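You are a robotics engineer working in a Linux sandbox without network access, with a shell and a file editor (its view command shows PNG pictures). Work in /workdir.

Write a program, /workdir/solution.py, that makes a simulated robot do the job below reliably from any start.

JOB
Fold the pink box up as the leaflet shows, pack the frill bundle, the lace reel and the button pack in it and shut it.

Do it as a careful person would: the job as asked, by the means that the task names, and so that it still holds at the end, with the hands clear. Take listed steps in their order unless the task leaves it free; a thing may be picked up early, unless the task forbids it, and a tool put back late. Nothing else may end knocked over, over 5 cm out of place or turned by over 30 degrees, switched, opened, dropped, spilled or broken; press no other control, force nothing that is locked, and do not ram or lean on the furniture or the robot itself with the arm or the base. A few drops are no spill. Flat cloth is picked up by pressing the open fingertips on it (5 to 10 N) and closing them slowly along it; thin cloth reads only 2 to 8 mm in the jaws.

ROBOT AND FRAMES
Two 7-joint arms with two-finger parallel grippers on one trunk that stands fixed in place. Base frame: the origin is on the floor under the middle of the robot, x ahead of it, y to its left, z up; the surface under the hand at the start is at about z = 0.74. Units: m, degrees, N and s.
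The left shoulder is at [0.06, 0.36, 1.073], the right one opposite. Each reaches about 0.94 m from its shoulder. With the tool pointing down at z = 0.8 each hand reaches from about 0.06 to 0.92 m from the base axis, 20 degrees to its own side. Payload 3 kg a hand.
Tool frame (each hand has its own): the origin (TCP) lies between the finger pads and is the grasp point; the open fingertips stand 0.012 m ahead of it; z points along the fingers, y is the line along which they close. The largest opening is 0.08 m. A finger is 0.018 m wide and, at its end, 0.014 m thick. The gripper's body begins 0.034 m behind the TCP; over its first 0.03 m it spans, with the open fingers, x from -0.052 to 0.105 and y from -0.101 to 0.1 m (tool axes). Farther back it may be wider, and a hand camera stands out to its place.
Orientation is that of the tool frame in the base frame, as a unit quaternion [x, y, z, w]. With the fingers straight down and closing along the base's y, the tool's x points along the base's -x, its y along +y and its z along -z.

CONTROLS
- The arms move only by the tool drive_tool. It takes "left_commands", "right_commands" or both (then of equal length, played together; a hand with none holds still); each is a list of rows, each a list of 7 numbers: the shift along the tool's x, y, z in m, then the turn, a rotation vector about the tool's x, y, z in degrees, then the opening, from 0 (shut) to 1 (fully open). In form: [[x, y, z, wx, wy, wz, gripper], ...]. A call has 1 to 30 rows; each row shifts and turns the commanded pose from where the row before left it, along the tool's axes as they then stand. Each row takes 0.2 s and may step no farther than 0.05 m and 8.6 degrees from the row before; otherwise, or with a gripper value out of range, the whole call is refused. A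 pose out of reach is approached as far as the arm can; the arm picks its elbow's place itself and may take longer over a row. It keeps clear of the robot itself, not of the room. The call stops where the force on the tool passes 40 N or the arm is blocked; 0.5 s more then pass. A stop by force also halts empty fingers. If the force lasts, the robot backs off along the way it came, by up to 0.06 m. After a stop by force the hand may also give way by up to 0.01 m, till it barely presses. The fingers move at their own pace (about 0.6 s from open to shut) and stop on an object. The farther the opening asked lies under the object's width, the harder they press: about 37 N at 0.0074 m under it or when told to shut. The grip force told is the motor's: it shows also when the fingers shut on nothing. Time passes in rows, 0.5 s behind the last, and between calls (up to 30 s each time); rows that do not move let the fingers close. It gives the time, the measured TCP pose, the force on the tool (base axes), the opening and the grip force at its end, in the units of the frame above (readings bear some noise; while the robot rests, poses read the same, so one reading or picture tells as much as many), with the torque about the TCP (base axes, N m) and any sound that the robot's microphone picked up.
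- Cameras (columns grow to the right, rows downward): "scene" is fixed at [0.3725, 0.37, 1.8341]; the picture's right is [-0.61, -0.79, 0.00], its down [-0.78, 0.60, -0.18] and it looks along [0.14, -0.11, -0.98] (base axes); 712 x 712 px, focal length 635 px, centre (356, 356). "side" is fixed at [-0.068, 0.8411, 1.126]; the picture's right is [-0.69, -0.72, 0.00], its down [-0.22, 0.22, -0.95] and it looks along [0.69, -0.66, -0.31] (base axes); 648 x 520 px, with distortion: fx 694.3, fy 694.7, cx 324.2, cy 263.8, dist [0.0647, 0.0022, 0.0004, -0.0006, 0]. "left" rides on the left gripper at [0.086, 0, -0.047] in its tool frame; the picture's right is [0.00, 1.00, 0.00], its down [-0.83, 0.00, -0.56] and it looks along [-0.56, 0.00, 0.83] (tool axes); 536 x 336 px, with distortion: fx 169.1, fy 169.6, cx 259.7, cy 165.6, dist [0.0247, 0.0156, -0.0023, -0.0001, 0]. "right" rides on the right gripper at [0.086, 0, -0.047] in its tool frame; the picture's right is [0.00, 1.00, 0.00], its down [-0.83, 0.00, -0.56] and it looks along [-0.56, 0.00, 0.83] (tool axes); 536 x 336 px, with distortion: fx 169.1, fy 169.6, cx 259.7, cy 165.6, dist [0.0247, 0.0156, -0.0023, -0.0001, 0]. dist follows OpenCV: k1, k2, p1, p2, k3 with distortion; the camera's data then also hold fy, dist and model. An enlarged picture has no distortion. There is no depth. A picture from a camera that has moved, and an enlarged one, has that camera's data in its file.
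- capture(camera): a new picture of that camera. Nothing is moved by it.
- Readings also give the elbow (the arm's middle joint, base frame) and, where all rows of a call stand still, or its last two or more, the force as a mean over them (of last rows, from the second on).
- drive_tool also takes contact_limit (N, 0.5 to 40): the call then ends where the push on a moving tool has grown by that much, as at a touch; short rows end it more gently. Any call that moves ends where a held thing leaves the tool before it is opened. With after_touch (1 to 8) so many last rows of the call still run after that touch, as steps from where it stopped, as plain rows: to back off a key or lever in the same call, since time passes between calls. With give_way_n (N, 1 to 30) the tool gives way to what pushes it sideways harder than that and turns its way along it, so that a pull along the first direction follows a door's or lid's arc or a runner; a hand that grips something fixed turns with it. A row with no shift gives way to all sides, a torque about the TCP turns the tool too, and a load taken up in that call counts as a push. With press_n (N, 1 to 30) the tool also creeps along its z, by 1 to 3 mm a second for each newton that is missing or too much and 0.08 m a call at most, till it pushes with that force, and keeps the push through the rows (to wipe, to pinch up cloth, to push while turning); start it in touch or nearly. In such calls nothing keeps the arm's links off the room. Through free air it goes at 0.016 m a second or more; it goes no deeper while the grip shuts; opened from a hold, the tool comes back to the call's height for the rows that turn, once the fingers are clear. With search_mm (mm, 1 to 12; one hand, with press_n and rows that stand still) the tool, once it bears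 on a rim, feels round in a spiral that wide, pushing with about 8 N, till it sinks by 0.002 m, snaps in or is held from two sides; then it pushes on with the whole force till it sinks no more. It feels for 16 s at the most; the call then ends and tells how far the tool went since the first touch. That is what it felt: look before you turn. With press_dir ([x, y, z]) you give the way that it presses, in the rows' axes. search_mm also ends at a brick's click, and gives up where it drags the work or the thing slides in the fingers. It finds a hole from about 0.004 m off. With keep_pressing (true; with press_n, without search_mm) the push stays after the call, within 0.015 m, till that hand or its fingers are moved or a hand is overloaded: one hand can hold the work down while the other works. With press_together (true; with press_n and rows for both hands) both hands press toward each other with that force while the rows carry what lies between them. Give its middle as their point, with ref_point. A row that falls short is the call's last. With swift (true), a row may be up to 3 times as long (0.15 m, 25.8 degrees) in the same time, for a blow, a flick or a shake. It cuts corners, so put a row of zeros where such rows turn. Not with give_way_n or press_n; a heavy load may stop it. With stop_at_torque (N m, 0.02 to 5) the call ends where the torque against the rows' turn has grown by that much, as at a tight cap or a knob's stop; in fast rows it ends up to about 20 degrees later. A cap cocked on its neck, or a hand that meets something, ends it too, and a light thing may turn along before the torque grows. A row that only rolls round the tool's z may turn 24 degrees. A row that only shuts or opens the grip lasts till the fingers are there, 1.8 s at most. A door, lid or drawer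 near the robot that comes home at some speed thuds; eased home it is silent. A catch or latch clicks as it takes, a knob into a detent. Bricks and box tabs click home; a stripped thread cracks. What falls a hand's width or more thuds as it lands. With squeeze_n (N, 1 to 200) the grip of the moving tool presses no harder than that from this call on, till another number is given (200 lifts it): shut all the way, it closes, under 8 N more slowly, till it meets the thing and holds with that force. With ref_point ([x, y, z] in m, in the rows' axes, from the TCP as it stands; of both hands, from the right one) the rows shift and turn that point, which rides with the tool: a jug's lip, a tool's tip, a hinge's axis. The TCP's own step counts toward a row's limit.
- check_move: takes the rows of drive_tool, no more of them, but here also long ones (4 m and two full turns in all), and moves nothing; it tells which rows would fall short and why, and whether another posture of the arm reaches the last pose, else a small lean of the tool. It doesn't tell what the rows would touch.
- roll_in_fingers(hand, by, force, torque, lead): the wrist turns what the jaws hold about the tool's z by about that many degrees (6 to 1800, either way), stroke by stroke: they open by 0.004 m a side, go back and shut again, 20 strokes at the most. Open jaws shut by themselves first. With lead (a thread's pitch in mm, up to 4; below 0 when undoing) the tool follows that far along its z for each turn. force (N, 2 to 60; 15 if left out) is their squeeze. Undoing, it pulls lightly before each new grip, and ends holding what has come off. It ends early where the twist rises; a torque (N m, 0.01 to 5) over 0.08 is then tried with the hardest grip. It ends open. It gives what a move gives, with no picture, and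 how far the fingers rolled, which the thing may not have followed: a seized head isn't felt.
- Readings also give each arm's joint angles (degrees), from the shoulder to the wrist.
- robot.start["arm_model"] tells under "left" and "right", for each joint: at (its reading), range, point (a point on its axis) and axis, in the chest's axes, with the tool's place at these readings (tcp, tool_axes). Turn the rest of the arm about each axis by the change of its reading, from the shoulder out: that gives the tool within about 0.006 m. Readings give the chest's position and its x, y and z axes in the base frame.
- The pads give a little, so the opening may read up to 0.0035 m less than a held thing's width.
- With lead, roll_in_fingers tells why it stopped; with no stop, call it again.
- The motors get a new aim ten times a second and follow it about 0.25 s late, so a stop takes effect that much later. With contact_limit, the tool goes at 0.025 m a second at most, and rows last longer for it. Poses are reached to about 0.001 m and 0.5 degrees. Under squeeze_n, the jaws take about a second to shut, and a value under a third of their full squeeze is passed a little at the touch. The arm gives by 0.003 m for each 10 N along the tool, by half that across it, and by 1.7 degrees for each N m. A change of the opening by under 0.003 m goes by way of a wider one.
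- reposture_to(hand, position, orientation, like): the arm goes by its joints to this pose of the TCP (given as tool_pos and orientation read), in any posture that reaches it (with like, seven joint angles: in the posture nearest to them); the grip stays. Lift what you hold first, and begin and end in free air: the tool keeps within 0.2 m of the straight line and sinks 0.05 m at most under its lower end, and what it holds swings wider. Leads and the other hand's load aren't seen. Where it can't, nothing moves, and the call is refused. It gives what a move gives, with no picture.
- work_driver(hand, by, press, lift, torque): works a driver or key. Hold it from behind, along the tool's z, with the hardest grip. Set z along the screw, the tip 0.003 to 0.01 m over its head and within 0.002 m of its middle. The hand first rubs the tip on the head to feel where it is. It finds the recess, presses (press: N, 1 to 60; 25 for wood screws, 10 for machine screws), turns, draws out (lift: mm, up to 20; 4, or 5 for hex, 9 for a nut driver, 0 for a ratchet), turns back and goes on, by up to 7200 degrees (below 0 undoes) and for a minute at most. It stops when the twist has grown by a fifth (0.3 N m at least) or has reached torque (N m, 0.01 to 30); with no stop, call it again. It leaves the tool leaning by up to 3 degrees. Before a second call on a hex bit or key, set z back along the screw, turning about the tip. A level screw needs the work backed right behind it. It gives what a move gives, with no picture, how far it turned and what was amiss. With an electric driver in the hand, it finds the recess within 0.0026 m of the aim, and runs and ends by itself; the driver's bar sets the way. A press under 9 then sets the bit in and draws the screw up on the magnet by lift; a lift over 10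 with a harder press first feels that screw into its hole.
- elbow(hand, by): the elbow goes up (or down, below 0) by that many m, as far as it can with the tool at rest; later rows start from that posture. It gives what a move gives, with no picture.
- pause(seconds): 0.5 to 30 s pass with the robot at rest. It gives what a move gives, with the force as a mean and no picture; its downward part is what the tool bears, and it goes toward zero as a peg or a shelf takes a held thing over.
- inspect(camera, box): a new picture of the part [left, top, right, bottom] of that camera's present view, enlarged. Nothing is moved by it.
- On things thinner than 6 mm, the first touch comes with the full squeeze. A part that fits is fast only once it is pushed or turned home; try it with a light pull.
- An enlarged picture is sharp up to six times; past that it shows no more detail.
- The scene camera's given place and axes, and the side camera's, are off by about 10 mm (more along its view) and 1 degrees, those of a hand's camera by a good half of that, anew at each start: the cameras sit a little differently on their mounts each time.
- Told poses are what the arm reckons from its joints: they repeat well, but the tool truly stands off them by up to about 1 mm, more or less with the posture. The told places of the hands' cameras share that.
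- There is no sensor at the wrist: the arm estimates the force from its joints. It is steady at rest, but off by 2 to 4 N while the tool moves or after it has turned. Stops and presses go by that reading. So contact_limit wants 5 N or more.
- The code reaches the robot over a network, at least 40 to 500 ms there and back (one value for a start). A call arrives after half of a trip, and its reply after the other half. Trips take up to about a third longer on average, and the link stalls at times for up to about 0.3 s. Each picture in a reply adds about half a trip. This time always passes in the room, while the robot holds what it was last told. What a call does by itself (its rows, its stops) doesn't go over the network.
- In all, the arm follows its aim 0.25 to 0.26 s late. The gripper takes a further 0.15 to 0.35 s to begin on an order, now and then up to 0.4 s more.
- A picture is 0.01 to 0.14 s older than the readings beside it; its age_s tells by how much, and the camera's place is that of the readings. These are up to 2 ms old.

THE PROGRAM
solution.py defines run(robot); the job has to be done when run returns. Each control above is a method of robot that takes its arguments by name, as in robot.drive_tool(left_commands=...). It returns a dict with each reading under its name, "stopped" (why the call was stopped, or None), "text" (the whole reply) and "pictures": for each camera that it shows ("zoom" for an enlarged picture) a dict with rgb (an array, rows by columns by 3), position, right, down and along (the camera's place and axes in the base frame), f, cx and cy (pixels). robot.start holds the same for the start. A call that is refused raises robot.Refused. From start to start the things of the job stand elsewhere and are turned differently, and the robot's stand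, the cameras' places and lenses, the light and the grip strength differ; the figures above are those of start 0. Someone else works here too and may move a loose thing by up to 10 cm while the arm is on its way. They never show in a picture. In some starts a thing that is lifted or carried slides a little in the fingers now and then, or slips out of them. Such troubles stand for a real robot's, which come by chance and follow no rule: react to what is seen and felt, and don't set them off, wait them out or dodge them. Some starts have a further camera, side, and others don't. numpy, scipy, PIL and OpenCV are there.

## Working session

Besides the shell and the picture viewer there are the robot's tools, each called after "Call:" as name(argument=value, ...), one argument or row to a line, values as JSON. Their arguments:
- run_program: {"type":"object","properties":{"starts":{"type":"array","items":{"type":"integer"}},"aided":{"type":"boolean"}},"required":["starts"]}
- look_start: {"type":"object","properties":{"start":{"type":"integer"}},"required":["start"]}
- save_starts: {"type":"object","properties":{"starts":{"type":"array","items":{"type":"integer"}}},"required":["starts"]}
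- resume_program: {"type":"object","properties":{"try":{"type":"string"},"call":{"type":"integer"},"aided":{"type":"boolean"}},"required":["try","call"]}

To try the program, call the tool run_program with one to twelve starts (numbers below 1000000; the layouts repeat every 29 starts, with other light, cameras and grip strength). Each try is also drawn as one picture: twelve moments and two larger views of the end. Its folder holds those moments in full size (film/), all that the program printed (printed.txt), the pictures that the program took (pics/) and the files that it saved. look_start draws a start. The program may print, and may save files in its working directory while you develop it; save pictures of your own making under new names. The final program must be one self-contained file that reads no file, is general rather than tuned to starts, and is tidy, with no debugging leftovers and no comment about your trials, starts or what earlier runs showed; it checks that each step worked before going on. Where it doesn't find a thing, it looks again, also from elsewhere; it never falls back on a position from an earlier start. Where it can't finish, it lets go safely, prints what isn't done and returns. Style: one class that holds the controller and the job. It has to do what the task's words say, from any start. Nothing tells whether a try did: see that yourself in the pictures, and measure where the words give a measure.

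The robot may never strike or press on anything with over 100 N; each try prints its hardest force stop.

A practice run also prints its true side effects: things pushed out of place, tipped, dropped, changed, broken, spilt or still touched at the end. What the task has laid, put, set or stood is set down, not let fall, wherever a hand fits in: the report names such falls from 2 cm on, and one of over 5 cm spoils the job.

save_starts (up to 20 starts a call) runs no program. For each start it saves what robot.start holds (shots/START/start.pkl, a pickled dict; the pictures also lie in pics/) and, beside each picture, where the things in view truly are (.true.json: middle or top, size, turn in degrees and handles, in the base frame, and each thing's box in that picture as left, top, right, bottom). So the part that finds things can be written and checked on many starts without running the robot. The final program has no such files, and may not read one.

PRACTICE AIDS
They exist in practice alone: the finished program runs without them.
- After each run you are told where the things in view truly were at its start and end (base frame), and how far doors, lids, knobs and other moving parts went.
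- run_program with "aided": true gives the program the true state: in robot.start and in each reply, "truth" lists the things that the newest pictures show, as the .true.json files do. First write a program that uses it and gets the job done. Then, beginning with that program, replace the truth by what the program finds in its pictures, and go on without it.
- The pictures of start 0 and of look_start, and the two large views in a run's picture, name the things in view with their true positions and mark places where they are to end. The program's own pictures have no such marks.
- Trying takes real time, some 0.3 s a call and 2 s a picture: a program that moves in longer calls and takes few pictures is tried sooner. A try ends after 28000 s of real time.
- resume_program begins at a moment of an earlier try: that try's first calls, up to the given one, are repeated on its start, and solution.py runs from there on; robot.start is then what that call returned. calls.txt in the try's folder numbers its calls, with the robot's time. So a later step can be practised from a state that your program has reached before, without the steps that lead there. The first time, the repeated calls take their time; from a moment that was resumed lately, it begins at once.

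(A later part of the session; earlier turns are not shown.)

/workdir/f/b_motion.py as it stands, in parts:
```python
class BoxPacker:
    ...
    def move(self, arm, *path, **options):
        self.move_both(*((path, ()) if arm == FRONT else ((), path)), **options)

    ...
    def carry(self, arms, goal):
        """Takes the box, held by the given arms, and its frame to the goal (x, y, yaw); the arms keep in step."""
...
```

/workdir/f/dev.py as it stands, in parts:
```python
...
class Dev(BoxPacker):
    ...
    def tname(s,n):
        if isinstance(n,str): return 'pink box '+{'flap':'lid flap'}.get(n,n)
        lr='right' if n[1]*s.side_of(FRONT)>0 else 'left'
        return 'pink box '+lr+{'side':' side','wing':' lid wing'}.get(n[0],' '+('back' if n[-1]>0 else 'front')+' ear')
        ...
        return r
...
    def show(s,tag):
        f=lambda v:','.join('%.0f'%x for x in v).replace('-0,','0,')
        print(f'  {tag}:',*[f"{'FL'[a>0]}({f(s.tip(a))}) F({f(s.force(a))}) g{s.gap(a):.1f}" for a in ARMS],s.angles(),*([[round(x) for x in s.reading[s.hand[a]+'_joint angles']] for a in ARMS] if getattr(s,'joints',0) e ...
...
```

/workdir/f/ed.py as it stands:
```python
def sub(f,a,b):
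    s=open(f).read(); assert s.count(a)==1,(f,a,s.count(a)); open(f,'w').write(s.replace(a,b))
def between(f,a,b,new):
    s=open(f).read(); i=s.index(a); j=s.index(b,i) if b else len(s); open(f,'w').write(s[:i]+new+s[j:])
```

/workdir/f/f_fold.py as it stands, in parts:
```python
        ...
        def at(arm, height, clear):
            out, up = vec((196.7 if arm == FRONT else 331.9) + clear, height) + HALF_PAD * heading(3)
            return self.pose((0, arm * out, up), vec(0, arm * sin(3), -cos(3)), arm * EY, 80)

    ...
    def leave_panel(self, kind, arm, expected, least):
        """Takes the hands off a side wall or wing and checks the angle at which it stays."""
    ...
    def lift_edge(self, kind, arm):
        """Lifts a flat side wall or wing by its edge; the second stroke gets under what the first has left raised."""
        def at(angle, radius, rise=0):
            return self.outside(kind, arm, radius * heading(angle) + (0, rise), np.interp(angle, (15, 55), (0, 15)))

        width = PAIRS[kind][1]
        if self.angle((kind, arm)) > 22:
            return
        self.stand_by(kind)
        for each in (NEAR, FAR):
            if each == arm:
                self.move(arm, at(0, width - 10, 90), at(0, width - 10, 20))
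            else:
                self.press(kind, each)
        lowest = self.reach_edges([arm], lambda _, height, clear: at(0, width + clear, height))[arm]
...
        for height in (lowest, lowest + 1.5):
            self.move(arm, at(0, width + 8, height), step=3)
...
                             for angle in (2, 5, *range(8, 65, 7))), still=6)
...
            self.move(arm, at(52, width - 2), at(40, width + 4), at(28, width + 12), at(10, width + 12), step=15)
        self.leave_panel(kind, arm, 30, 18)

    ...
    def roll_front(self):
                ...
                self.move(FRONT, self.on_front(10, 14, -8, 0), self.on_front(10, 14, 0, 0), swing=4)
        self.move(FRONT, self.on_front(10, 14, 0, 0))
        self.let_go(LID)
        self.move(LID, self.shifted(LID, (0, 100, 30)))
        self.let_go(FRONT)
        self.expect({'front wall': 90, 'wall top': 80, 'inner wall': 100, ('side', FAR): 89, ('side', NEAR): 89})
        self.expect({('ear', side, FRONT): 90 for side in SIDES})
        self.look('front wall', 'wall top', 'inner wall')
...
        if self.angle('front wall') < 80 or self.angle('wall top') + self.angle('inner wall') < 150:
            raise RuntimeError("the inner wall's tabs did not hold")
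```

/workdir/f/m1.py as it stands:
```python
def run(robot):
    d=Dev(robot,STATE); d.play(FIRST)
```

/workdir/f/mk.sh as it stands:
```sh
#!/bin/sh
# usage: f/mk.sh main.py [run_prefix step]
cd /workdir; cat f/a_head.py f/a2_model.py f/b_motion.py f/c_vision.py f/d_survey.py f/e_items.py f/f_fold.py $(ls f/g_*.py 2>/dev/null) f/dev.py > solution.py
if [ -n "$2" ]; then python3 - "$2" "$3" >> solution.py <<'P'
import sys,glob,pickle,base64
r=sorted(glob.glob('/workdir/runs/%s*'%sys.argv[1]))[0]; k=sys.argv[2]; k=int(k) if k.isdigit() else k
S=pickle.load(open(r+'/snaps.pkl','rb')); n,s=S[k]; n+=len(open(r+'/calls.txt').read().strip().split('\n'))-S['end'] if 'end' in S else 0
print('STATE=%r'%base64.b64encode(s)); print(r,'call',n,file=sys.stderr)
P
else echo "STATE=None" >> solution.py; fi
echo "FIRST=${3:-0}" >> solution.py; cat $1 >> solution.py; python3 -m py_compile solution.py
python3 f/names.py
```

Call:
resume_program(
  try="087_start2",
  call=71,
  aided=true,
)

```text
start 2: the program ran to its end; ended at 907 s after 358 calls; force stops 0; side effects: none; picture: runs/089_start2/film.png
truly, at the start (base frame, m): pink box middle [0.623, 0.076, 0.741], turned -167.0 degrees; frill bundle middle [0.584, 0.382, 0.75], turned -86.0 degrees; pink box inside top [0.623, 0.074, 0.743], turned -167.0 degrees; lace reel middle [0.452, -0.215, 0.75], turned 50.0 degrees; button pack middle [0.633, -0.432, 0.75], turned -31.0 degrees; pink box right lid wing middle [0.558, -0.16, 0.741], turned to 0.0 degrees (shut 90.0, open 0.0); pink box right back ear middle [0.523, -0.058, 0.741], turned to 0.0 degrees (shut 90.0, open 0.0); pink box lid middle [0.672, -0.13, 0.741], turned to 0.0 degrees (shut 90.0, open 0.0); pink box lid flap middle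 [0.694, -0.226, 0.741], turned to 0.0 degrees (shut 90.0, open 0.0); pink box back wall middle [0.648, -0.03, 0.741], turned to -0.0 degrees (shut 90.0, open 0.0); pink box inner wall middle [0.584, 0.239, 0.741], turned to -0.0 degrees (shut 90.0, open 0.0); pink box wall top middle [0.591, 0.21, 0.741], turned to -0.0 degrees (shut 90.0, open 0.0); pink box right side middle [0.498, 0.046, 0.741], turned to 0.0 degrees (shut 90.0, open 0.0); pink box front wall middle [0.598, 0.181, 0.741], turned to -0.0 degrees (shut 90.0, open 0.0); pink box right front ear middle [0.474, 0.151, 0.741], turned to -0.0 degrees (shut 90.0, open 0.0); pink box left front ear middle [0.723, 0.21, 0.741], turned to -0.0 degrees (shut 90.0, open 0.0)
truly, at the end (base frame, m): pink box middle [0.515, 0.033, 0.741], turned -179.0 degrees; frill bundle middle [0.546, 0.055, 0.753], turned -180.0 degrees; pink box inside top [0.515, 0.031, 0.743], turned -179.0 degrees; lace reel middle [0.551, -0.004, 0.753], turned -39.0 degrees; button pack middle [0.466, 0.006, 0.753], turned -89.0 degrees; pink box wall top middle [0.514, 0.111, 0.795], turned to 80.7 degrees (shut 90.0, open 0.0); pink box front wall middle [0.514, 0.115, 0.768], turned to 89.5 degrees (shut 90.0, open 0.0); pink box inner wall middle [0.514, 0.107, 0.77], turned to 98.5 degrees (shut 90.0, open 0.0); pink box lid flap middle [0.515, 0.103, 0.771], turned to 86.8 degrees (shut 90.0, open 0.0); pink box right front ear middle [0.442, 0.11, 0.768], turned to 89.6 degrees (shut 90.0, open 0.0); pink box left front ear middle [0.587, 0.112, 0.768], turned to 89.6 degrees (shut 90.0, open 0.0); pink box lid middle [0.515, 0.026, 0.794], turned to 92.9 degrees (shut 90.0, open 0.0); pink box right lid wing middle [0.418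, 0.028, 0.773], turned to 88.0 degrees (shut 90.0, open 0.0); pink box left lid wing middle [0.613, 0.03, 0.773], turned to 89.1 degrees (shut 90.0, open 0.0); pink box right side middle [0.413, 0.032, 0.768], turned to 89.4 degrees (shut 90.0, open 0.0); pink box left side middle [0.617, 0.034, 0.768], turned to 89.4 degrees (shut 90.0, open 0.0)
truly, parts that move: pink box right lid wing turns from 90 (shut) to 0 (open) degrees: 0 at the start, -1.6 to 144.3 on the way, 88 at the end; pink box right back ear turns from 90 (shut) to 0 (open) degrees: 0 at the start, -14.8 to 143.8 on the way, 89.5 at the end; pink box lid turns from 90 (shut) to 0 (open) degrees: 0 at the start, -0.7 to 92.9 on the way, 92.9 at the end; pink box lid flap turns from 90 (shut) to 0 (open) degrees: 0 at the start, 0 to 106 on the way, 86.8 at the end; pink box back wall turns from 90 (shut) to 0 (open) degrees: -0 at the start, -1.9 to 90 on the way, 87.6 at the end; pink box inner wall turns from 90 (shut) to 0 (open) degrees: -0 at the start, -0 to 109.5 on the way, 98.5 at the end; pink box wall top turns from 90 (shut) to 0 (open) degrees: -0 at the start, -0 to 98.2 on the way, 80.7 at the end; pink box right side turns from 90 (shut) to 0 (open) degrees: 0 at the start, -0.8 to 143.1 on the way, 89.4 at the end
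3;   squeezed: F(-69,-24,5) F(-3,-2,16) g44.0 L(158,1,1) F(10,-2,6) g44.0 sF=33 |-5,-0 y0 t0
  stroke: F(-71,-25,5) F(-9,-1,15) g44.0 L(135,0,40) F(13,2,15) g43.7 sN=49 |-9,-0 y0 t0
  squeezed: F(-70,-25,5) F(-4,-2,17) g44.0 L(153,0,3) F(-3,-1,1) g43.7 sN=22 |-7,-0 y0 t0
  stroke: F(-70,-25,5) F(-5,-2,16) g44.0 L(132,1,37) F(1,-1,3) g43.7 sN=57 |-7,-0 y0 t0
4;   bent: F(-78,0,22) F(-5,-2,9) g44.0 L(67,25,5) F(1,3,23) g44.0 sF=146 eFf=-27 eFb=-27 sN=27 |-1,-2 y-0 t0
5;   bent: F(-114,0,8) F(-4,-2,-1) g44.0 L(78,-1,20) F(5,-1,13) g43.7 sF=102 eFf=-12 eFb=-12 sN=143 eNf=-15 eNb=-15 |-4,-3 y0 t0
6; 7; 8; 9; 10;   clicks 2 [ 90.8  76.6 100. ]
11; 12;   squeezed: F(-150,222,5) F(-17,0,-0) g44.0 L(63,249,5) F(3,3,26) g43.7 fw=90 wt=80 iw=99 bw=6 lid=3 fl=60 sF=90 wF=3 eFf=90 eFb=81 sN=89 eNf=90 eNb=82 |1,0 y0 t8
  stroke: F(-122,224,33) F(0,-1,-1) g44.0 L(63,249,5) F(2,3,25) g43.7 wF=10 |2,0 y0 t8
  squeezed: F(-149,224,6) F(-14,1,0) g44.0 L(63,249,5) F(2,2,26) g43.7 wF=13 |2,-1 y0 t8
  stroke: F(-123,224,36) F(-5,0,-0) g44.0 L(63,249,5) F(2,1,25) g43.7 wF=66 |2,-1 y0 t8
13;   squeezed: F(-65,200,5) F(-2,-3,17) g44.0 L(146,225,1) F(12,-2,6) g43.7 wF=33 |-5,1 y-0 t7
  stroke: F(-67,200,5) F(-7,-1,14) g44.0 L(128,225,33) F(16,2,17) g43.7 wN=47 |-7,1 y-0 t7
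  squeezed: F(-67,200,5) F(-5,-2,16) g44.0 L(142,224,3) F(-1,-4,3) g43.7 wN=21 |-7,1 y-0 t7
  stroke: F(-67,200,5) F(-6,-1,15) g44.0 L(124,224,31) F(5,-1,3) g43.7 wN=56 |-7,1 y-0 t7
14;   bent: F(-77,225,15) F(-1,-1,4) g44.0 L(62,249,5) F(0,2,23) g43.7 wF=152 wN=27 |-1,-0 y-0 t7
15;   bent: F(-109,224,7) F(-5,0,-2) g44.0 L(80,224,14) F(1,0,5) g43.7 wF=89 wN=144 |-7,-3 y0 t10
16; 17;   frill none 0.27
  frill z189 0.87 e[4.9 1.4 0.1]
18; 19; 20;   tuck: F(0,-77,75) F(1,0,0) g69.9 L(-10,62,60) F(0,2,2) g68.1 bw=85 lid=71 fl=98 eFb=89 wN=87 eNb=89 |-1,-4 y0 t0
  shut [86.6 92.2 88. ]
t 906.5 calls 358 bench [np.float64(515.0), np.float64(515.0), np.float64(515.0)] bw=88 lid=93 fl=87 |-1,-1 y-0 t0
```

```bash
cd /workdir/f; cat > e.py <<'E'
from ed import *
between('f_fold.py','        radius = width - (8 if','        self.leave_panel(kind, arm, 30','''        squeeze = 9 if arm == FAR else 12
        for height in (lowest, lowest + 1.5):
            self.move(arm, at(0, width + 8, height), step=3)
            self.move(arm, at(0, width - squeeze, height), step=1.5)
            self.move(arm, *(at(angle, width - np.interp(angle, (25, 64), (squeeze, 7)), height)
                             for angle in (2, 5, *range(8, 65, 7))), still=6)
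            self.brief((kind, arm))
            self.move(arm, at(52, width - 2), at(40, width + 4), at(28, width + 12), at(10, width + 12), step=15)
''')
sub('f_fold.py',"        self.show('bent')\n","")
sub('g_lid.py',"        self.show('tuck')\n","")
sub('g_lid.py',"        self.note('shut', self.box[6:9])\n","")
sub('f_fold.py',"        self.note('clicks', self.clicks, self.box[3:6])\n","        self.note('clicks', self.clicks)\n")
sub('dev.py',"    def note(s,*a): print(' ',*[str(x).replace('np.float64','') for x in a])","    def note(s,*a): print(*[str(x).replace('np.float64','') for x in a],end=' ')\n    def brief(s,n): print('%.0f'%s.robot.T.get(s.tname(n),{}).get('now',-99),end=' ')")
E
python3 e.py; ./mk.sh f/m1.py
```

```text
(no output)
```

Call:
run_program(
  starts=[38,49,35,44,37,46],
  aided=true,
)

```text
start 38: the program ran to its end; ended at 603 s after 310 calls; force stops 1, the hardest at 40 N; side effects: box left side is still touched; picture: runs/090_start38/film.png
truly, at the start (base frame, m): pink box middle [0.565, 0.156, 0.741], turned 149.0 degrees; frill bundle middle [0.526, 0.456, 0.75], turned -107.0 degrees; pink box inside top [0.564, 0.155, 0.743], turned 149.0 degrees; lace reel middle [0.509, -0.227, 0.75], turned 30.0 degrees; button pack middle [0.643, -0.34, 0.75], turned -81.0 degrees; pink box right side middle [0.456, 0.223, 0.741], turned to 0.0 degrees (shut 90.0, open 0.0); pink box right front ear middle [0.512, 0.315, 0.741], turned to -0.0 degrees (shut 90.0, open 0.0); pink box front wall middle [0.621, 0.249, 0.741], turned to -0.0 degrees (shut 90.0, open 0.0); pink box wall top middle [0.637, 0.274, 0.741], turned to -0.0 degrees (shut 90.0, open 0.0); pink box inner wall middle [0.652, 0.299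, 0.741], turned to -0.0 degrees (shut 90.0, open 0.0); pink box right back ear middle [0.4, 0.131, 0.741], turned to 0.0 degrees (shut 90.0, open 0.0); pink box back wall middle [0.509, 0.064, 0.741], turned to -0.0 degrees (shut 90.0, open 0.0); pink box left lid wing middle [0.554, -0.088, 0.741], turned to 0.0 degrees (shut 90.0, open 0.0); pink box left side middle [0.674, 0.09, 0.741], turned to 0.0 degrees (shut 90.0, open 0.0); pink box left back ear middle [0.618, -0.002, 0.741], turned to 0.0 degrees (shut 90.0, open 0.0); pink box left front ear middle [0.73, 0.181, 0.741], turned to -0.0 degrees (shut 90.0, open 0.0)
truly, at the end (base frame, m): pink box middle [0.514, 0.236, 0.755], turned 179.0 degrees; frill bundle middle [0.526, 0.457, 0.75], turned -107.0 degrees; pink box inside top [0.514, 0.235, 0.756], turned 179.0 degrees; lace reel middle [0.51, -0.38, 0.75], turned 29.0 degrees; button pack middle [0.605, -0.395, 0.75], turned -90.0 degrees; pink box left front ear middle [0.588, 0.317, 0.769], turned to 89.6 degrees (shut 90.0, open 0.0); pink box left side middle [0.616, 0.239, 0.781], turned to 89.2 degrees (shut 90.0, open 0.0); pink box wall top middle [0.515, 0.322, 0.795], turned to 80.4 degrees (shut 90.0, open 0.0); pink box inner wall middle [0.515, 0.314, 0.77], turned to 98.8 degrees (shut 90.0, open 0.0); pink box front wall middle [0.515, 0.321, 0.768], turned to 89.6 degrees (shut 90.0, open 0.0); pink box lid flap middle [0.51, -0.019, 0.913], turned to 15.8 degrees (shut 90.0, open 0.0); pink box lid middle [0.511, 0.052, 0.846], turned to 7.8 degrees (shut 90.0, open 0.0); pink box left back ear middle [0.586, 0.158, 0.794], turned to 82.1 degrees (shut 90.0, open 0.0); pink box right lid wing middle [0.394, 0.052, 0.848],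 turned to 0.7 degrees (shut 90.0, open 0.0); pink box right front ear middle [0.442, 0.319, 0.769], turned to 89.9 degrees (shut 90.0, open 0.0); pink box back wall middle [0.512, 0.133, 0.782], turned to 23.1 degrees (shut 90.0, open 0.0)
truly, parts that move: pink box right side turns from 90 (shut) to 0 (open) degrees: 0 at the start, -1.7 to 144.8 on the way, 88.6 at the end; pink box right front ear turns from 90 (shut) to 0 (open) degrees: -0 at the start, -19.4 to 145.1 on the way, 89.9 at the end; pink box front wall turns from 90 (shut) to 0 (open) degrees: -0 at the start, -0 to 90.5 on the way, 89.6 at the end; pink box wall top turns from 90 (shut) to 0 (open) degrees: -0 at the start, -0 to 98.2 on the way, 80.4 at the end; pink box inner wall turns from 90 (shut) to 0 (open) degrees: -0 at the start, -0 to 110.4 on the way, 98.8 at the end; pink box right back ear turns from 90 (shut) to 0 (open) degrees: 0 at the start, -19.7 to 142.9 on the way, 82.3 at the end; pink box back wall turns from 90 (shut) to 0 (open) degrees: -0 at the start, -1.9 to 75.9 on the way, 23.1 at the end; pink box left lid wing turns from 90 (shut) to 0 (open) degrees: 0 at the start, 0 to 0.3 on the way, 0.2 at the end
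0; 1;   butto z368 0.47 e[-13.6  -3.2  -0. ]
2;   STOP 57: F(0,-210,1) F(3,0,0) g80.2 L(0,347,0) F(1,-1,1) g80.2  |1,-2 y0 t0
    []
Trying again, as stopped in row 4 (right hand): the force on the tool passed its limit at 40 N (the readings are from after the stop); the commanded pose is now the measured one.
58 64 3; 53 58 4; 5; 6; 7; 8; 9;   look 1.00 e[ 1.3 -2.  -0.2] eNf=95/84 
10; clicks 2 11;   STOP 255: F(-102,-46,38) F(3,-3,-1) g2.7 L(30,62,221) F(2,-2,3) g2.7 fw=90 wt=80 iw=99 bw=76 lid=23 fl=3 sF=89 eFf=90 eFb=89 sN=90 eNf=90 eNb=82 |-0,-1 y0 t1
    ['right hand out of reach, approached as far as the arm can: row 14 (row 14: the arm would meet the other arm; short by 0.004 m and 1.0 degrees)']
Trying again, as a pose is out of reach.
  STOP 258: F(-101,-56,131) F(3,-1,-0) g18.6 L(30,62,220) F(0,-4,2) g2.7 bw=58 lid=18 fl=24 |0,-72 y0 t3
    ['left hand out of reach, approached as far as the arm can: row 6 (row 6: the arm would meet the other arm; short by 0.013 m and 0.0 degrees)']
While drawing the left hand back: a pose is out of reach
  look 0.95 e[ 0.3 -2.7  0. ] bw=25/58 wN=-9/1 
  strayed 262 right [-3.2 -0.8 -3. ] [ 0.4  0.  -0.4]
  look 0.98 e[ 0.7 -3.4 -0.2]  BAD
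Trying again, as the fingers shut at 0 mm.
  look 0.99 e[ 0.4 -2.8  0.1] wt=64/80 wF=-9/0 
Trying again, as the fingers shut at 0 mm.
  look 0.99 e[ 0.2 -2.9  0.1] wt=66/80 wF=-10/0 
FAILED the fingers shut at 0 mm
t 602.7 calls 310 bench [np.float64(515.0), np.float64(515.0), np.float64(515.0)] bw=23 lid=8 fl=16 eFb=82 |1,-5 y0 t9

start 49: the program ran to its end; ended at 580 s after 322 calls; force stops 1, the hardest at 40 N; side effects: box front is still touched; box inner is still touched; box right side is still touched; picture: runs/090_start49/film.png
truly, at the start (base frame, m): pink box middle [0.426, 0.131, 0.741], turned -160.0 degrees; frill bundle middle [0.494, 0.364, 0.75], turned 103.0 degrees; pink box inside top [0.427, 0.129, 0.743], turned -160.0 degrees; lace reel middle [0.596, -0.277, 0.75], turned -36.0 degrees; button pack middle [0.466, -0.29, 0.75], turned 88.0 degrees; pink box left front ear middle [0.509, 0.276, 0.741], turned to -0.0 degrees (shut 90.0, open 0.0); pink box left side middle [0.546, 0.175, 0.741], turned to 0.0 degrees (shut 90.0, open 0.0); box leaflet middle [0.744, 0.097, 0.873], turned -86.0 degrees; pink box lid flap middle [0.533, -0.16, 0.741], turned to 0.0 degrees (shut 90.0, open 0.0); pink box front wall middle [0.389, 0.232, 0.741], turned to -0.0 degrees (shut 90.0, open 0.0); pink box wall top middle [0.378, 0.26, 0.741], turned to -0.0 degrees (shut 90.0, open 0.0); pink box left back ear middle [0.583, 0.074, 0.741], turned to 0.0 degrees (shut 90.0, open 0.0); pink box inner wall middle [0.368, 0.288, 0.741], turned to -0.0 degrees (shut 90.0, open 0.0); pink box lid middle [0.499, -0.068, 0.741], turned to 0.0 degrees (shut 90.0, open 0.0); pink box right lid wing middle [0.39, -0.111,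 0.741], turned to 0.0 degrees (shut 90.0, open 0.0); pink scarf middle [0.695, 0.508, 0.758], its own corners [[0.734, 0.484, 0.741], [0.795, 0.59, 0.741], [0.6, 0.602, 0.741], [0.565, 0.441, 0.741]], 37% lying open
truly, at the end (base frame, m): pink box middle [0.441, 0.026, 0.742], turned -177.0 degrees; frill bundle middle [0.439, 0.464, 0.75], turned 90.0 degrees; pink box inside top [0.441, 0.024, 0.743], turned -177.0 degrees; lace reel middle [0.45, -0.4, 0.75], turned -156.0 degrees; button pack middle [0.409, -0.49, 0.75], turned 0.0 degrees; pink box front wall middle [0.437, 0.108, 0.768], turned to 89.6 degrees (shut 90.0, open 0.0); pink box inner wall middle [0.438, 0.101, 0.769], turned to 99.4 degrees (shut 90.0, open 0.0); pink box wall top middle [0.438, 0.104, 0.795], turned to 81.0 degrees (shut 90.0, open 0.0); pink box right back ear middle [0.373, -0.06, 0.768], turned to 82.1 degrees (shut 90.0, open 0.0); pink box left front ear middle [0.51, 0.108, 0.769], turned to 89.6 degrees (shut 90.0, open 0.0); pink box right side middle [0.34, 0.021, 0.768], turned to 90.6 degrees (shut 90.0, open 0.0); pink box right front ear middle [0.366, 0.101, 0.768], turned to 89.6 degrees (shut 90.0, open 0.0); pink box left side middle [0.543, 0.031, 0.768], turned to 88.9 degrees (shut 90.0, open 0.0); pink box back wall middle [0.446, -0.082, 0.742], turned to -0.3 degrees (shut 90.0, open 0.0); pink box left back ear middle [0.518, -0.053, 0.769], turned to 80.9 degrees (shut 90.0, open 0.0); pink box right lid wing middle [0.334, -0.194, 0.742], turned to 0.2 degrees (shut 90.0, open 0.0)
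truly, parts that move: pink box left front ear turns from 90 (shut) to 0 (open) degrees: -0 at the start, -27.9 to 144.3 on the way, 89.6 at the end; pink box left side turns from 90 (shut) to 0 (open) degrees: 0 at the start, -0.1 to 146.8 on the way, 88.9 at the end; pink box lid flap turns from 90 (shut) to 0 (open) degrees: 0 at the start, -0.1 to 0.2 on the way, 0.1 at the end; pink box front wall turns from 90 (shut) to 0 (open) degrees: -0 at the start, -0 to 90.5 on the way, 89.6 at the end; pink box wall top turns from 90 (shut) to 0 (open) degrees: -0 at the start, -0 to 97.7 on the way, 81 at the end; pink box left back ear turns from 90 (shut) to 0 (open) degrees: 0 at the start, -27.9 to 142 on the way, 80.9 at the end; pink box inner wall turns from 90 (shut) to 0 (open) degrees: -0 at the start, -0 to 110 on the way, 99.4 at the end; pink box lid turns from 90 (shut) to 0 (open) degrees: 0 at the start, -0.1 to 1.9 on the way, -0 at the end
0;   frill z368 0.71 e[-4.7  0.2  0.2]
1;   frill z368 0.67 e[-4.1  0.9 -2.5]
2; 59 65 3;   STOP 116: F(-67,-25,6) F(1,-2,6) g44.0 L(160,-1,1) F(-1,2,-1) g44.0 sF=32 |-3,-1 y-0 t0
    []
Trying again, as stopped in row 10 (left hand): the force on the tool passed its limit at 40 N (the readings are from after the stop); the commanded pose is now the measured one.
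52 58 4; 5; 6; 7; 8; 9; 10;   STOP 247: F(-21,-78,16) F(3,0,10) g12.6 L(101,46,37) F(-4,-9,-2) g2.6 fw=89 wt=71 iw=102 sF=89 eFf=90 eFb=81 sN=90 eNf=90 eNb=82 |1,-1 y0 t0
    ['left hand out of reach, approached as far as the arm can: row 3 (row 3: the arm would meet the other arm; short by 0.001 m and 3.0 degrees)']
Trying again, as a pose is out of reach.
  look 0.96 e[-0.6 -1.3  0.4] iw=-0/107 
  STOP 272: F(-20,-79,12) F(0,-3,1) g9.4 L(101,45,38) F(-5,-7,1) g2.6 wt=76 |0,-1 y-0 t0
    ['left hand out of reach, approached as far as the arm can: row 3 (row 3: the arm would meet the other arm; short by 0.001 m and 4.0 degrees)']
Trying again, as a pose is out of reach.
  look 0.99 e[-0.3 -2.1  0.3] iw=2/102 
  STOP 298: F(-19,-78,13) F(-1,-1,4) g9.1 L(102,45,47) F(-3,-8,-2) g29.6 wt=81 iw=100 |1,1 y0 t0
    ['right hand out of reach, approached as far as the arm can: row 1 (row 1: the arm would meet the other arm; short by 0.027 m and 0.0 degrees)']
Trying again, as a pose is out of reach.
  look 1.00 e[-0.7 -0.9  0.3] iw=-2/99 
  STOP 322: F(-20,-79,14) F(-2,-3,3) g9.4 L(102,45,38) F(-1,-6,2) g2.6  |1,-1 y0 t0
    ['left hand out of reach, approached as far as the arm can: row 3 (row 3: the arm would meet the other arm; short by 0.001 m and 4.0 degrees)']
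FAILED a pose is out of reach
t 580.3 calls 322 bench [np.float64(440.0), np.float64(440.0), np.float64(440.0)]  |1,-1 y0 t0

start 35: the program ran to its end; ended at 1005 s after 454 calls; force stops 0; side effects: none; picture: runs/090_start35/film.png
truly, at the start (base frame, m): pink box middle [0.583, 0.063, 0.741], turned 159.0 degrees; frill bundle middle [0.505, 0.394, 0.75], turned -36.0 degrees; pink box inside top [0.582, 0.061, 0.743], turned 159.0 degrees; lace reel middle [0.683, -0.401, 0.75], turned -22.0 degrees; button pack middle [0.737, -0.233, 0.75], turned -60.0 degrees; pink box left lid wing middle [0.617, -0.179, 0.741], turned to 0.0 degrees (shut 90.0, open 0.0); pink box right front ear middle [0.501, 0.209, 0.741], turned to -0.0 degrees (shut 90.0, open 0.0); pink box lid flap middle [0.473, -0.227, 0.741], turned to 0.0 degrees (shut 90.0, open 0.0); pink box front wall middle [0.621, 0.164, 0.741], turned to -0.0 degrees (shut 90.0, open 0.0); pink box wall top middle [0.631, 0.192, 0.741], turned to -0.0 degrees (shut 90.0, open 0.0); pink box inner wall middle [0.642, 0.22, 0.741], turned to -0.0 degrees (shut 90.0, open 0.0); pink box left back ear middle [0.664, -0.083, 0.741], turned to 0.0 degrees (shut 90.0, open 0.0); pink box lid middle [0.508, -0.135, 0.741], turned to 0.0 degrees (shut 90.0, open 0.0); pink box right side middle [0.463, 0.108, 0.741], turned to 0.0 degrees (shut 90.0, open 0.0); pink box back wall middle [0.544, -0.038, 0.741], turned to -0.0 degrees (shut 90.0, open 0.0); yellow t-shirt middle [0.822, -0.444, 0.748], its own corners (two of the hem, then the upper outer ends) [[0.888, -0.323, 0.742], [0.881, -0.324, 0.756], [0.959, -0.424, 0.749], [0.968, -0.435, 0.75]], the middle of its top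 edge [0.726, -0.346, 0.763], 32% lying open
truly, at the end (base frame, m): pink box middle [0.514, 0.035, 0.741], turned -180.0 degrees; frill bundle middle [0.545, 0.057, 0.753], turned 180.0 degrees; pink box inside top [0.514, 0.034, 0.743], turned -180.0 degrees; lace reel middle [0.548, -0.006, 0.753], turned -113.0 degrees; button pack middle [0.463, 0.001, 0.753], turned 89.0 degrees; pink box wall top middle [0.513, 0.114, 0.795], turned to 81.3 degrees (shut 90.0, open 0.0); pink box front wall middle [0.513, 0.117, 0.768], turned to 89.5 degrees (shut 90.0, open 0.0); pink box inner wall middle [0.513, 0.11, 0.769], turned to 97.8 degrees (shut 90.0, open 0.0); pink box lid flap middle [0.513, 0.105, 0.771], turned to 86.8 degrees (shut 90.0, open 0.0); pink box left front ear middle [0.586, 0.114, 0.768], turned to 89.6 degrees (shut 90.0, open 0.0); pink box right front ear middle [0.441, 0.114, 0.768], turned to 89.6 degrees (shut 90.0, open 0.0); pink box lid middle [0.514, 0.028, 0.794], turned to 92.9 degrees (shut 90.0, open 0.0); pink box left lid wing middle [0.611, 0.031, 0.773], turned to 88.5 degrees (shut 90.0, open 0.0); pink box right lid wing middle [0.416, 0.031, 0.773], turned to 88.0 degrees (shut 90.0, open 0.0); pink box left side middle [0.615, 0.035, 0.768], turned to 89.4 degrees (shut 90.0, open 0.0); pink box right side middle [0.412, 0.035, 0.768], turned to 89.4 degrees (shut 90.0, open 0.0)
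truly, parts that move: pink box left lid wing turns from 90 (shut) to 0 (open) degrees: 0 at the start, -0.1 to 150.8 on the way, 88.5 at the end; pink box right front ear turns from 90 (shut) to 0 (open) degrees: -0 at the start, -20.3 to 142.2 on the way, 89.6 at the end; pink box lid flap turns from 90 (shut) to 0 (open) degrees: 0 at the start, -0.1 to 107.2 on the way, 86.8 at the end; pink box front wall turns from 90 (shut) to 0 (open) degrees: -0 at the start, -0 to 90.5 on the way, 89.5 at the end; pink box wall top turns from 90 (shut) to 0 (open) degrees: -0 at the start, -0 to 98.1 on the way, 81.3 at the end; pink box inner wall turns from 90 (shut) to 0 (open) degrees: -0 at the start, -0 to 106.3 on the way, 97.8 at the end; pink box left back ear turns from 90 (shut) to 0 (open) degrees: 0 at the start, -23.6 to 140.2 on the way, 89.5 at the end; pink box lid turns from 90 (shut) to 0 (open) degrees: 0 at the start, -0.7 to 92.9 on the way, 92.9 at the end
0; 1; 2; 19 64 3; 56 58 4; 5; 6; 7; 8; 9; 10; clicks 2 11;   look 0.94 e[ 1.  -1.3 -0.4] bw=5/3 lid=6/9 fl=71/62 
12; 59 65 13; 53 57 14; 15; 16;   look 0.99 e[ 0.7 -2.4 -0.1] bw=24/22 lid=13/16 fl=70/62 
Trying again, as the back wall did not stay up.
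  look 0.98 e[ 0.2 -2.1  0. ] wt=65/81 fl=72/62 
  look 0.99 e[ 1.2 -1.7 -0.1] wt=64/81 bw=28/25 lid=11/16 fl=82/62 
17;   look 0.98 e[ 4.8 -0.9 -0. ] wt=65/81 fl=82/62 BAD
  look 0.98 e[ 4.7 -0.6  0. ] wt=66/81 fl=82/62 BAD
18; 19;   look 0.98 e[ 3.1 -0.1 -0.1] wt=68/81 fl=82/62 BAD
20; t 1003.6 calls 454 bench [np.float64(515.0), np.float64(515.0), np.float64(515.0)] fw=90 wt=81 iw=98 bw=88 lid=93 fl=87 sF=89 wF=88 eFf=90 eFb=90 sN=89 wN=88 eNf=90 eNb=90 |1,-1 y0 t0

start 44: the program ran to its end; ended at 754 s after 381 calls; force stops 0; side effects: box flap is still touched; box right side is still touched; picture: runs/090_start44/film.png
truly, at the start (base frame, m): pink box middle [0.461, -0.08, 0.741], turned 24.0 degrees; frill bundle middle [0.507, 0.34, 0.75], turned 96.0 degrees; pink box inside top [0.461, -0.078, 0.743], turned 24.0 degrees; lace reel middle [0.499, -0.544, 0.75], turned -15.0 degrees; button pack middle [0.4, -0.471, 0.75], turned -50.0 degrees; box leaflet middle [0.815, -0.066, 0.873], turned -103.0 degrees; pink box right side middle [0.579, -0.028, 0.741], turned to 0.0 degrees (shut 90.0, open 0.0); pink box right front ear middle [0.622, -0.126, 0.741], turned to -0.0 degrees (shut 90.0, open 0.0); pink box right back ear middle [0.535, 0.07, 0.741], turned to 0.0 degrees (shut 90.0, open 0.0); pink box inner wall middle [0.529, -0.233, 0.741], turned to -0.0 degrees (shut 90.0, open 0.0); pink box left front ear middle [0.388, -0.23, 0.741], turned to -0.0 degrees (shut 90.0, open 0.0); yellow t-shirt middle [0.672, -0.544, 0.748], its own corners (two of the hem, then the upper outer ends) [[0.738, -0.423, 0.742], [0.731, -0.425, 0.756], [0.809, -0.525, 0.749], [0.818, -0.535, 0.75]], the middle of its top edge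 [0.576, -0.447, 0.763], 32% lying open; pink box wall top middle [0.518, -0.206, 0.741], turned to -0.0 degrees (shut 90.0, open 0.0); pink box front wall middle [0.505, -0.179, 0.741], turned to -0.0 degrees (shut 90.0, open 0.0); pink box back wall middle [0.418, 0.019, 0.741], turned to -0.0 degrees (shut 90.0, open 0.0); pink box right lid wing middle [0.482, 0.164, 0.741], turned to 0.0 degrees (shut 90.0, open 0.0)
truly, at the end (base frame, m): pink box middle [0.479, -0.201, 0.742], turned 0.0 degrees; frill bundle middle [0.444, 0.408, 0.75], turned 90.0 degrees; pink box inside top [0.479, -0.199, 0.743], turned 0.0 degrees; lace reel middle [0.499, -0.544, 0.75], turned -15.0 degrees; button pack middle [0.4, -0.471, 0.75], turned -50.0 degrees; pink box lid flap middle [0.479, -0.119, 0.949], turned to 68.7 degrees (shut 90.0, open 0.0); pink box right front ear middle [0.552, -0.279, 0.768], turned to 89.6 degrees (shut 90.0, open 0.0); pink box right side middle [0.581, -0.201, 0.768], turned to 89.8 degrees (shut 90.0, open 0.0); pink box lid middle [0.479, -0.097, 0.865], turned to 28.6 degrees (shut 90.0, open 0.0); pink box wall top middle [0.479, -0.279, 0.795], turned to 80.3 degrees (shut 90.0, open 0.0); pink box inner wall middle [0.479, -0.276, 0.77], turned to 98.8 degrees (shut 90.0, open 0.0); pink box front wall middle [0.479, -0.283, 0.768], turned to 89.6 degrees (shut 90.0, open 0.0); pink box left lid wing middle [0.381, -0.117, 0.868], turned to 86.1 degrees (shut 90.0, open 0.0); pink box right back ear middle [0.551, -0.121, 0.768], turned to 87.9 degrees (shut 90.0, open 0.0); pink box right lid wing middle [0.577, -0.117, 0.868], turned to 88.3 degrees (shut 90.0, open 0.0); pink box back wall middle [0.479, -0.107, 0.765], turned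 to 62.6 degrees (shut 90.0, open 0.0)
truly, parts that move: pink box right side turns from 90 (shut) to 0 (open) degrees: 0 at the start, 0 to 146.1 on the way, 89.8 at the end; pink box right front ear turns from 90 (shut) to 0 (open) degrees: -0 at the start, -27.4 to 146.5 on the way, 89.6 at the end; pink box right back ear turns from 90 (shut) to 0 (open) degrees: 0 at the start, -27.3 to 141.3 on the way, 87.9 at the end; pink box inner wall turns from 90 (shut) to 0 (open) degrees: -0 at the start, -0 to 109.9 on the way, 98.8 at the end; pink box left front ear turns from 90 (shut) to 0 (open) degrees: -0 at the start, -19.3 to 143.7 on the way, 89.9 at the end; pink box wall top turns from 90 (shut) to 0 (open) degrees: -0 at the start, -0 to 98.2 on the way, 80.3 at the end; pink box front wall turns from 90 (shut) to 0 (open) degrees: -0 at the start, -0 to 90.5 on the way, 89.6 at the end; pink box back wall turns from 90 (shut) to 0 (open) degrees: -0 at the start, -2.3 to 69.1 on the way, 62.6 at the end
0; 1;   frill z368 0.61 e[-7.1  2.  -4.2]
2; 59 66 3; 53 58 4; 5; 6; 7;   look 0.98 e[-1.   2.2  0.1] eFf=94/84 
8; 9;   look 0.98 e[-1.   1.4  0.3] eNf=92/83 
10; clicks 2 11; 12; 17 67 13; 50 56 14; 15; 16;   STOP 315: F(-101,-45,38) F(-3,-2,0) g2.8 L(20,68,212) F(2,1,3) g0.0 fw=90 wt=80 iw=99 bw=61 lid=32 fl=72 sF=89 wF=88 eFf=90 eFb=88 sN=89 wN=86 eNf=90 eNb=82 |1,-1 y0 t0
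    ['left hand out of reach, approached as far as the arm can: row 20 (row 20: the arm would meet the other arm; short by 0.016 m and 1.0 degrees)']
Trying again, as a pose is out of reach.
  look 0.97 e[-2.   0.8 -0.2]  
  STOP 337: F(-101,-46,37) F(-3,-3,3) g2.8 L(21,65,213) F(1,3,2) g0.0 bw=10 |1,-0 y0 t0
    ['left hand out of reach, approached as far as the arm can: row 20 (row 20: the arm would meet the other arm; short by 0.013 m and 1.0 degrees)']
Trying again, as a pose is out of reach.
  look 0.97 e[-1.1 -0.   0.1]  
  STOP 359: F(-103,-44,38) F(-3,-2,2) g2.8 L(20,70,213) F(1,2,2) g0.0 bw=64 fl=69 |-1,-0 y-0 t0
    ['left hand out of reach, approached as far as the arm can: row 20 (row 20: the arm would meet the other arm; short by 0.015 m and 1.0 degrees)']
Trying again, as a pose is out of reach.
  look 0.98 e[-1.  -0.1 -0. ]  
  STOP 381: F(-101,-45,37) F(-3,-2,1) g2.8 L(20,78,214) F(-1,1,2) g0.0 lid=29 |0,-0 y-0 t0
    ['left hand out of reach, approached as far as the arm can: row 19 (row 19: the arm would meet the other arm; short by 0.012 m and 1.0 degrees)']
FAILED a pose is out of reach
t 754.3 calls 381 bench [np.float64(480.0), np.float64(480.0), np.float64(480.0)]  |0,-0 y-0 t0

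start 37: the program ran to its end; ended at 954 s after 496 calls; force stops 0; side effects: none; picture: runs/090_start37/film.png
truly, at the start (base frame, m): pink box middle [0.456, 0.122, 0.741], turned -170.0 degrees; frill bundle middle [0.57, 0.399, 0.75], turned 8.0 degrees; pink box inside top [0.456, 0.121, 0.743], turned -170.0 degrees; lace reel middle [0.532, -0.313, 0.75], turned 151.0 degrees; button pack middle [0.334, -0.263, 0.75], turned 169.0 degrees; pink box inner wall middle [0.428, 0.287, 0.741], turned to -0.0 degrees (shut 90.0, open 0.0); pink box wall top middle [0.433, 0.259, 0.741], turned to -0.0 degrees (shut 90.0, open 0.0); pink box front wall middle [0.438, 0.229, 0.741], turned to -0.0 degrees (shut 90.0, open 0.0); pink box left front ear middle [0.564, 0.25, 0.741], turned to -0.0 degrees (shut 90.0, open 0.0); pink box left side middle [0.582, 0.144, 0.741], turned to 0.0 degrees (shut 90.0, open 0.0); pink box right front ear middle [0.312, 0.207, 0.741], turned to -0.0 degrees (shut 90.0, open 0.0); pink box lid flap middle [0.508, -0.183, 0.741], turned to 0.0 degrees (shut 90.0, open 0.0); pink box right side middle [0.33, 0.101, 0.741], turned to 0.0 degrees (shut 90.0, open 0.0); pink box lid middle [0.491, -0.086, 0.741], turned to 0.0 degrees (shut 90.0, open 0.0); box leaflet middle [0.774, 0.105, 0.873], turned -82.0 degrees; pink box back wall middle [0.474, 0.016, 0.741], turned to -0.0 degrees (shut 90.0, open 0.0)
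truly, at the end (base frame, m): pink box middle [0.464, 0.033, 0.741], turned 180.0 degrees; frill bundle middle [0.492, 0.054, 0.753], turned -179.0 degrees; pink box inside top [0.464, 0.031, 0.743], turned 180.0 degrees; lace reel middle [0.499, -0.008, 0.753], turned 61.0 degrees; button pack middle [0.415, 0.006, 0.753], turned 89.0 degrees; pink box wall top middle [0.464, 0.111, 0.795], turned to 79.6 degrees (shut 90.0, open 0.0); pink box front wall middle [0.464, 0.114, 0.768], turned to 89.6 degrees (shut 90.0, open 0.0); pink box inner wall middle [0.464, 0.107, 0.77], turned to 99.5 degrees (shut 90.0, open 0.0); pink box lid flap middle [0.464, 0.103, 0.771], turned to 86.9 degrees (shut 90.0, open 0.0); pink box left front ear middle [0.537, 0.111, 0.768], turned to 89.6 degrees (shut 90.0, open 0.0); pink box right front ear middle [0.392, 0.111, 0.768], turned to 89.6 degrees (shut 90.0, open 0.0); pink box lid middle [0.464, 0.026, 0.794], turned to 92.9 degrees (shut 90.0, open 0.0); pink box left lid wing middle [0.562, 0.028, 0.773], turned to 88.8 degrees (shut 90.0, open 0.0); pink box right lid wing middle [0.366, 0.029, 0.773], turned to 88.0 degrees (shut 90.0, open 0.0); pink box left side middle [0.566, 0.032, 0.768], turned to 89.4 degrees (shut 90.0, open 0.0); pink box right side middle [0.362, 0.033, 0.768], turned to 89.4 degrees (shut 90.0, open 0.0)
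truly, parts that move: pink box inner wall turns from 90 (shut) to 0 (open) degrees: -0 at the start, -0 to 112.6 on the way, 99.5 at the end; pink box wall top turns from 90 (shut) to 0 (open) degrees: -0 at the start, -0 to 98.1 on the way, 79.6 at the end; pink box front wall turns from 90 (shut) to 0 (open) degrees: -0 at the start, -0 to 90.5 on the way, 89.6 at the end; pink box left front ear turns from 90 (shut) to 0 (open) degrees: -0 at the start, -26.5 to 147.5 on the way, 89.6 at the end; pink box left side turns from 90 (shut) to 0 (open) degrees: 0 at the start, 0 to 145.8 on the way, 89.4 at the end; pink box right front ear turns from 90 (shut) to 0 (open) degrees: -0 at the start, -16.8 to 138.9 on the way, 89.6 at the end; pink box lid flap turns from 90 (shut) to 0 (open) degrees: 0 at the start, 0 to 106.3 on the way, 86.9 at the end; pink box right side turns from 90 (shut) to 0 (open) degrees: 0 at the start, 0 to 143.8 on the way, 89.4 at the end
0; 1;   frill z189 0.84 e[0.3 7.2 3.7]
  STOP 25: F(-127,-270,42) F(1,0,-0) g16.2 L(0,270,110) F(1,-1,4) g80.1  |1,0 y0 t0
    []
Trying again, as stopped in row 7 (left hand): the held thing left the tool; the commanded pose is now the measured one.
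Nothing was put back, as the frill bundle slipped from the fingers.
  frill z189 0.84 e[0.4 7.1 2.5]
2; 59 64 3; 6 57 4; 5; 6; 7; 8; 9; 10; clicks 2 11;   look 0.93 e[ 0.8  0.4 -0.3] bw=6/5 lid=6/8 fl=71/61 
12; 58 64 13; 10 52 14; 15; 16; Trying again, as the back wall did not stay up.
  look 0.99 e[ 0.5 -0.7  0.1] bw=31/31 lid=10/10 fl=71/62 
17; 18; 19; 20; t 953.8 calls 496 bench [np.float64(465.0), np.float64(465.0), np.float64(465.0)] fw=90 wt=80 iw=100 bw=88 lid=93 fl=87 sF=89 wF=89 eFf=90 eFb=90 sN=89 wN=88 eNf=90 eNb=90 |1,1 y-0 t0

start 46: the program ran to its end; ended at 463 s after 251 calls; force stops 5, the hardest at 40 N; side effects: box left side is still touched; picture: runs/090_start46/film.png
truly, at the start (base frame, m): pink box middle [0.494, 0.089, 0.741], turned -175.0 degrees; frill bundle middle [0.465, 0.439, 0.75], turned -7.0 degrees; pink box inside top [0.494, 0.087, 0.743], turned -175.0 degrees; lace reel middle [0.533, -0.47, 0.75], turned 80.0 degrees; button pack middle [0.352, -0.351, 0.75], turned 75.0 degrees; pink box front wall middle [0.484, 0.196, 0.741], turned to -0.0 degrees (shut 90.0, open 0.0); pink box wall top middle [0.481, 0.226, 0.741], turned to -0.0 degrees (shut 90.0, open 0.0); pink box inner wall middle [0.478, 0.255, 0.741], turned to -0.0 degrees (shut 90.0, open 0.0); pink box left front ear middle [0.611, 0.208, 0.741], turned to -0.0 degrees (shut 90.0, open 0.0); pink box right front ear middle [0.356, 0.184, 0.741], turned to -0.0 degrees (shut 90.0, open 0.0); pink box left side middle [0.622, 0.101, 0.741], turned to 0.0 degrees (shut 90.0, open 0.0); pink box right side middle [0.366, 0.077, 0.741], turned to 0.0 degrees (shut 90.0, open 0.0); pink box back wall middle [0.504, -0.019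, 0.741], turned to -0.0 degrees (shut 90.0, open 0.0); pink box lid flap middle [0.523, -0.22, 0.741], turned to 0.0 degrees (shut 90.0, open 0.0); pink box left back ear middle [0.632, -0.006, 0.741], turned to 0.0 degrees (shut 90.0, open 0.0); pink box right back ear middle [0.377, -0.03, 0.741], turned to 0.0 degrees (shut 90.0, open 0.0)
truly, at the end (base frame, m): pink box middle [0.488, 0.035, 0.741], turned -180.0 degrees; frill bundle middle [0.465, 0.439, 0.75], turned -7.0 degrees; pink box inside top [0.488, 0.033, 0.743], turned -180.0 degrees; lace reel middle [0.533, -0.47, 0.75], turned 80.0 degrees; button pack middle [0.43, -0.375, 0.75], turned 0.0 degrees; pink box left front ear middle [0.59, 0.143, 0.768], turned to -2.5 degrees (shut 90.0, open 0.0); pink box left back ear middle [0.561, -0.047, 0.768], turned to 81.2 degrees (shut 90.0, open 0.0); pink box left side middle [0.589, 0.035, 0.768], turned to 89.8 degrees (shut 90.0, open 0.0); pink box back wall middle [0.489, -0.074, 0.741], turned to -0.0 degrees (shut 90.0, open 0.0); pink box front wall middle [0.487, 0.143, 0.742], turned to 0.0 degrees (shut 90.0, open 0.0); pink box wall top middle [0.487, 0.173, 0.742], turned to 1.0 degrees (shut 90.0, open 0.0); pink box inner wall middle [0.486, 0.202, 0.743], turned to 1.1 degrees (shut 90.0, open 0.0); pink box left lid wing middle [0.607, -0.179, 0.742], turned to 0.2 degrees (shut 90.0, open 0.0); pink box lid middle [0.49, -0.177, 0.741], turned to 0.0 degrees (shut 90.0, open 0.0); box leaflet middle [0.794, 0.052, 0.873], turned -78.0 degrees; pink box right side middle [0.384, 0.034, 0.768], turned to 84.7 degrees (shut 90.0, open 0.0)
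truly, parts that move: pink box front wall turns from 90 (shut) to 0 (open) degrees: -0 at the start, -0 to 2.2 on the way, 0 at the end; pink box wall top turns from 90 (shut) to 0 (open) degrees: -0 at the start, -0 to 1.7 on the way, 1 at the end; pink box inner wall turns from 90 (shut) to 0 (open) degrees: -0 at the start, -0 to 1.5 on the way, 1.1 at the end; pink box left front ear turns from 90 (shut) to 0 (open) degrees: -0 at the start, -25.6 to 3.5 on the way, -2.5 at the end; pink box right front ear turns from 90 (shut) to 0 (open) degrees: -0 at the start, -23.1 to -0 on the way, -8.7 at the end; pink box left side turns from 90 (shut) to 0 (open) degrees: 0 at the start, 0 to 145.5 on the way, 89.8 at the end; pink box right side turns from 90 (shut) to 0 (open) degrees: 0 at the start, 0 to 146.2 on the way, 84.7 at the end; pink box back wall turns from 90 (shut) to 0 (open) degrees: -0 at the start, -0.1 to 0.4 on the way, -0 at the end
) F(-1,2,2) g79.9 L(181,423,58) F(-1,0,-2) g65.9  |1,-2 y0 t0
    ['right hand out of reach, approached as far as the arm can: row 1 (row 1: joint 4 at its end (1 is at the shoulder); short by 0.023 m and 0.0 degrees)']
Trying again, as a pose is out of reach.
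  STOP 37: F(1,-190,200) F(-1,0,-3) g79.9 L(183,423,58) F(-1,0,0) g65.9  |2,-2 y0 t0
    ['right hand out of reach, approached as far as the arm can: row 1 (row 1: joint 4 at its end (1 is at the shoulder); short by 0.024 m and 0.0 degrees)']
Trying again, as a pose is out of reach.
  look 0.98 e[ 1.7 -1.6 -0.3] wt=-9/-0 
  STOP 49: F(0,-190,200) F(-2,0,-4) g79.9 L(184,423,58) F(0,0,-1) g65.9  |2,-2 y0 t0
    ['right hand out of reach, approached as far as the arm can: row 1 (row 1: joint 4 at its end (1 is at the shoulder); short by 0.023 m and 0.0 degrees)']
Trying again, as a pose is out of reach.
  look 0.98 e[ 1.7 -1.8 -0.3] wt=-11/-0 iw=9/-0 
2; 1 11 Trying again, as a side did not stay up.
63 64 3; 54   STOP 156: F(-72,-24,6) F(-2,1,0) g43.9 L(148,0,35) F(0,-2,-2) g43.9 sF=33 sN=25 |-6,-1 y1 t0
    []
Trying again, as stopped in row 3 (left hand): the force on the tool passed its limit at 40 N (the readings are from after the stop); the commanded pose is now the measured one.
4; 5; 6; 7;   STOP 209: F(-132,-111,45) F(-1,-2,-4) g0.0 L(-102,55,38) F(0,-1,-0) g2.5 sF=90 eFf=-11 eFb=81 sN=85 eNf=-9 eNb=-9 |-0,-1 y-0 t0
    []
Trying again, as stopped in row 6 (left hand): the force on the tool passed its limit at 40 N (the readings are from after the stop); the commanded pose is now the measured one.
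  STOP 223: F(-130,-109,37) F(1,-2,-4) g14.0 L(-101,55,37) F(0,-1,-2) g2.5 eFf=-8 |0,-2 y-0 t0
    []
Trying again, as stopped in row 6 (left hand): the force on the tool passed its limit at 40 N (the readings are from after the stop); the commanded pose is now the measured one.
  STOP 237: F(-130,-111,40) F(-1,-1,-4) g0.0 L(-101,55,38) F(0,-1,-1) g2.5 eFf=-2 |1,-1 y0 t0
    []
Trying again, as stopped in row 6 (left hand): the force on the tool passed its limit at 40 N (the readings are from after the stop); the commanded pose is now the measured one.
  STOP 251: F(-131,-111,38) F(1,-1,-2) g8.3 L(-101,55,37) F(0,0,-2) g2.5  |0,-2 y0 t0
    []
FAILED stopped in row 6 (left hand): the force on the tool passed its limit at 40 N (the readings are from after the stop); the commanded pose is now the measured one
t 462.9 calls 251 bench [np.float64(480.0), np.float64(480.0), np.float64(480.0)]  |0,-2 y0 t0
```

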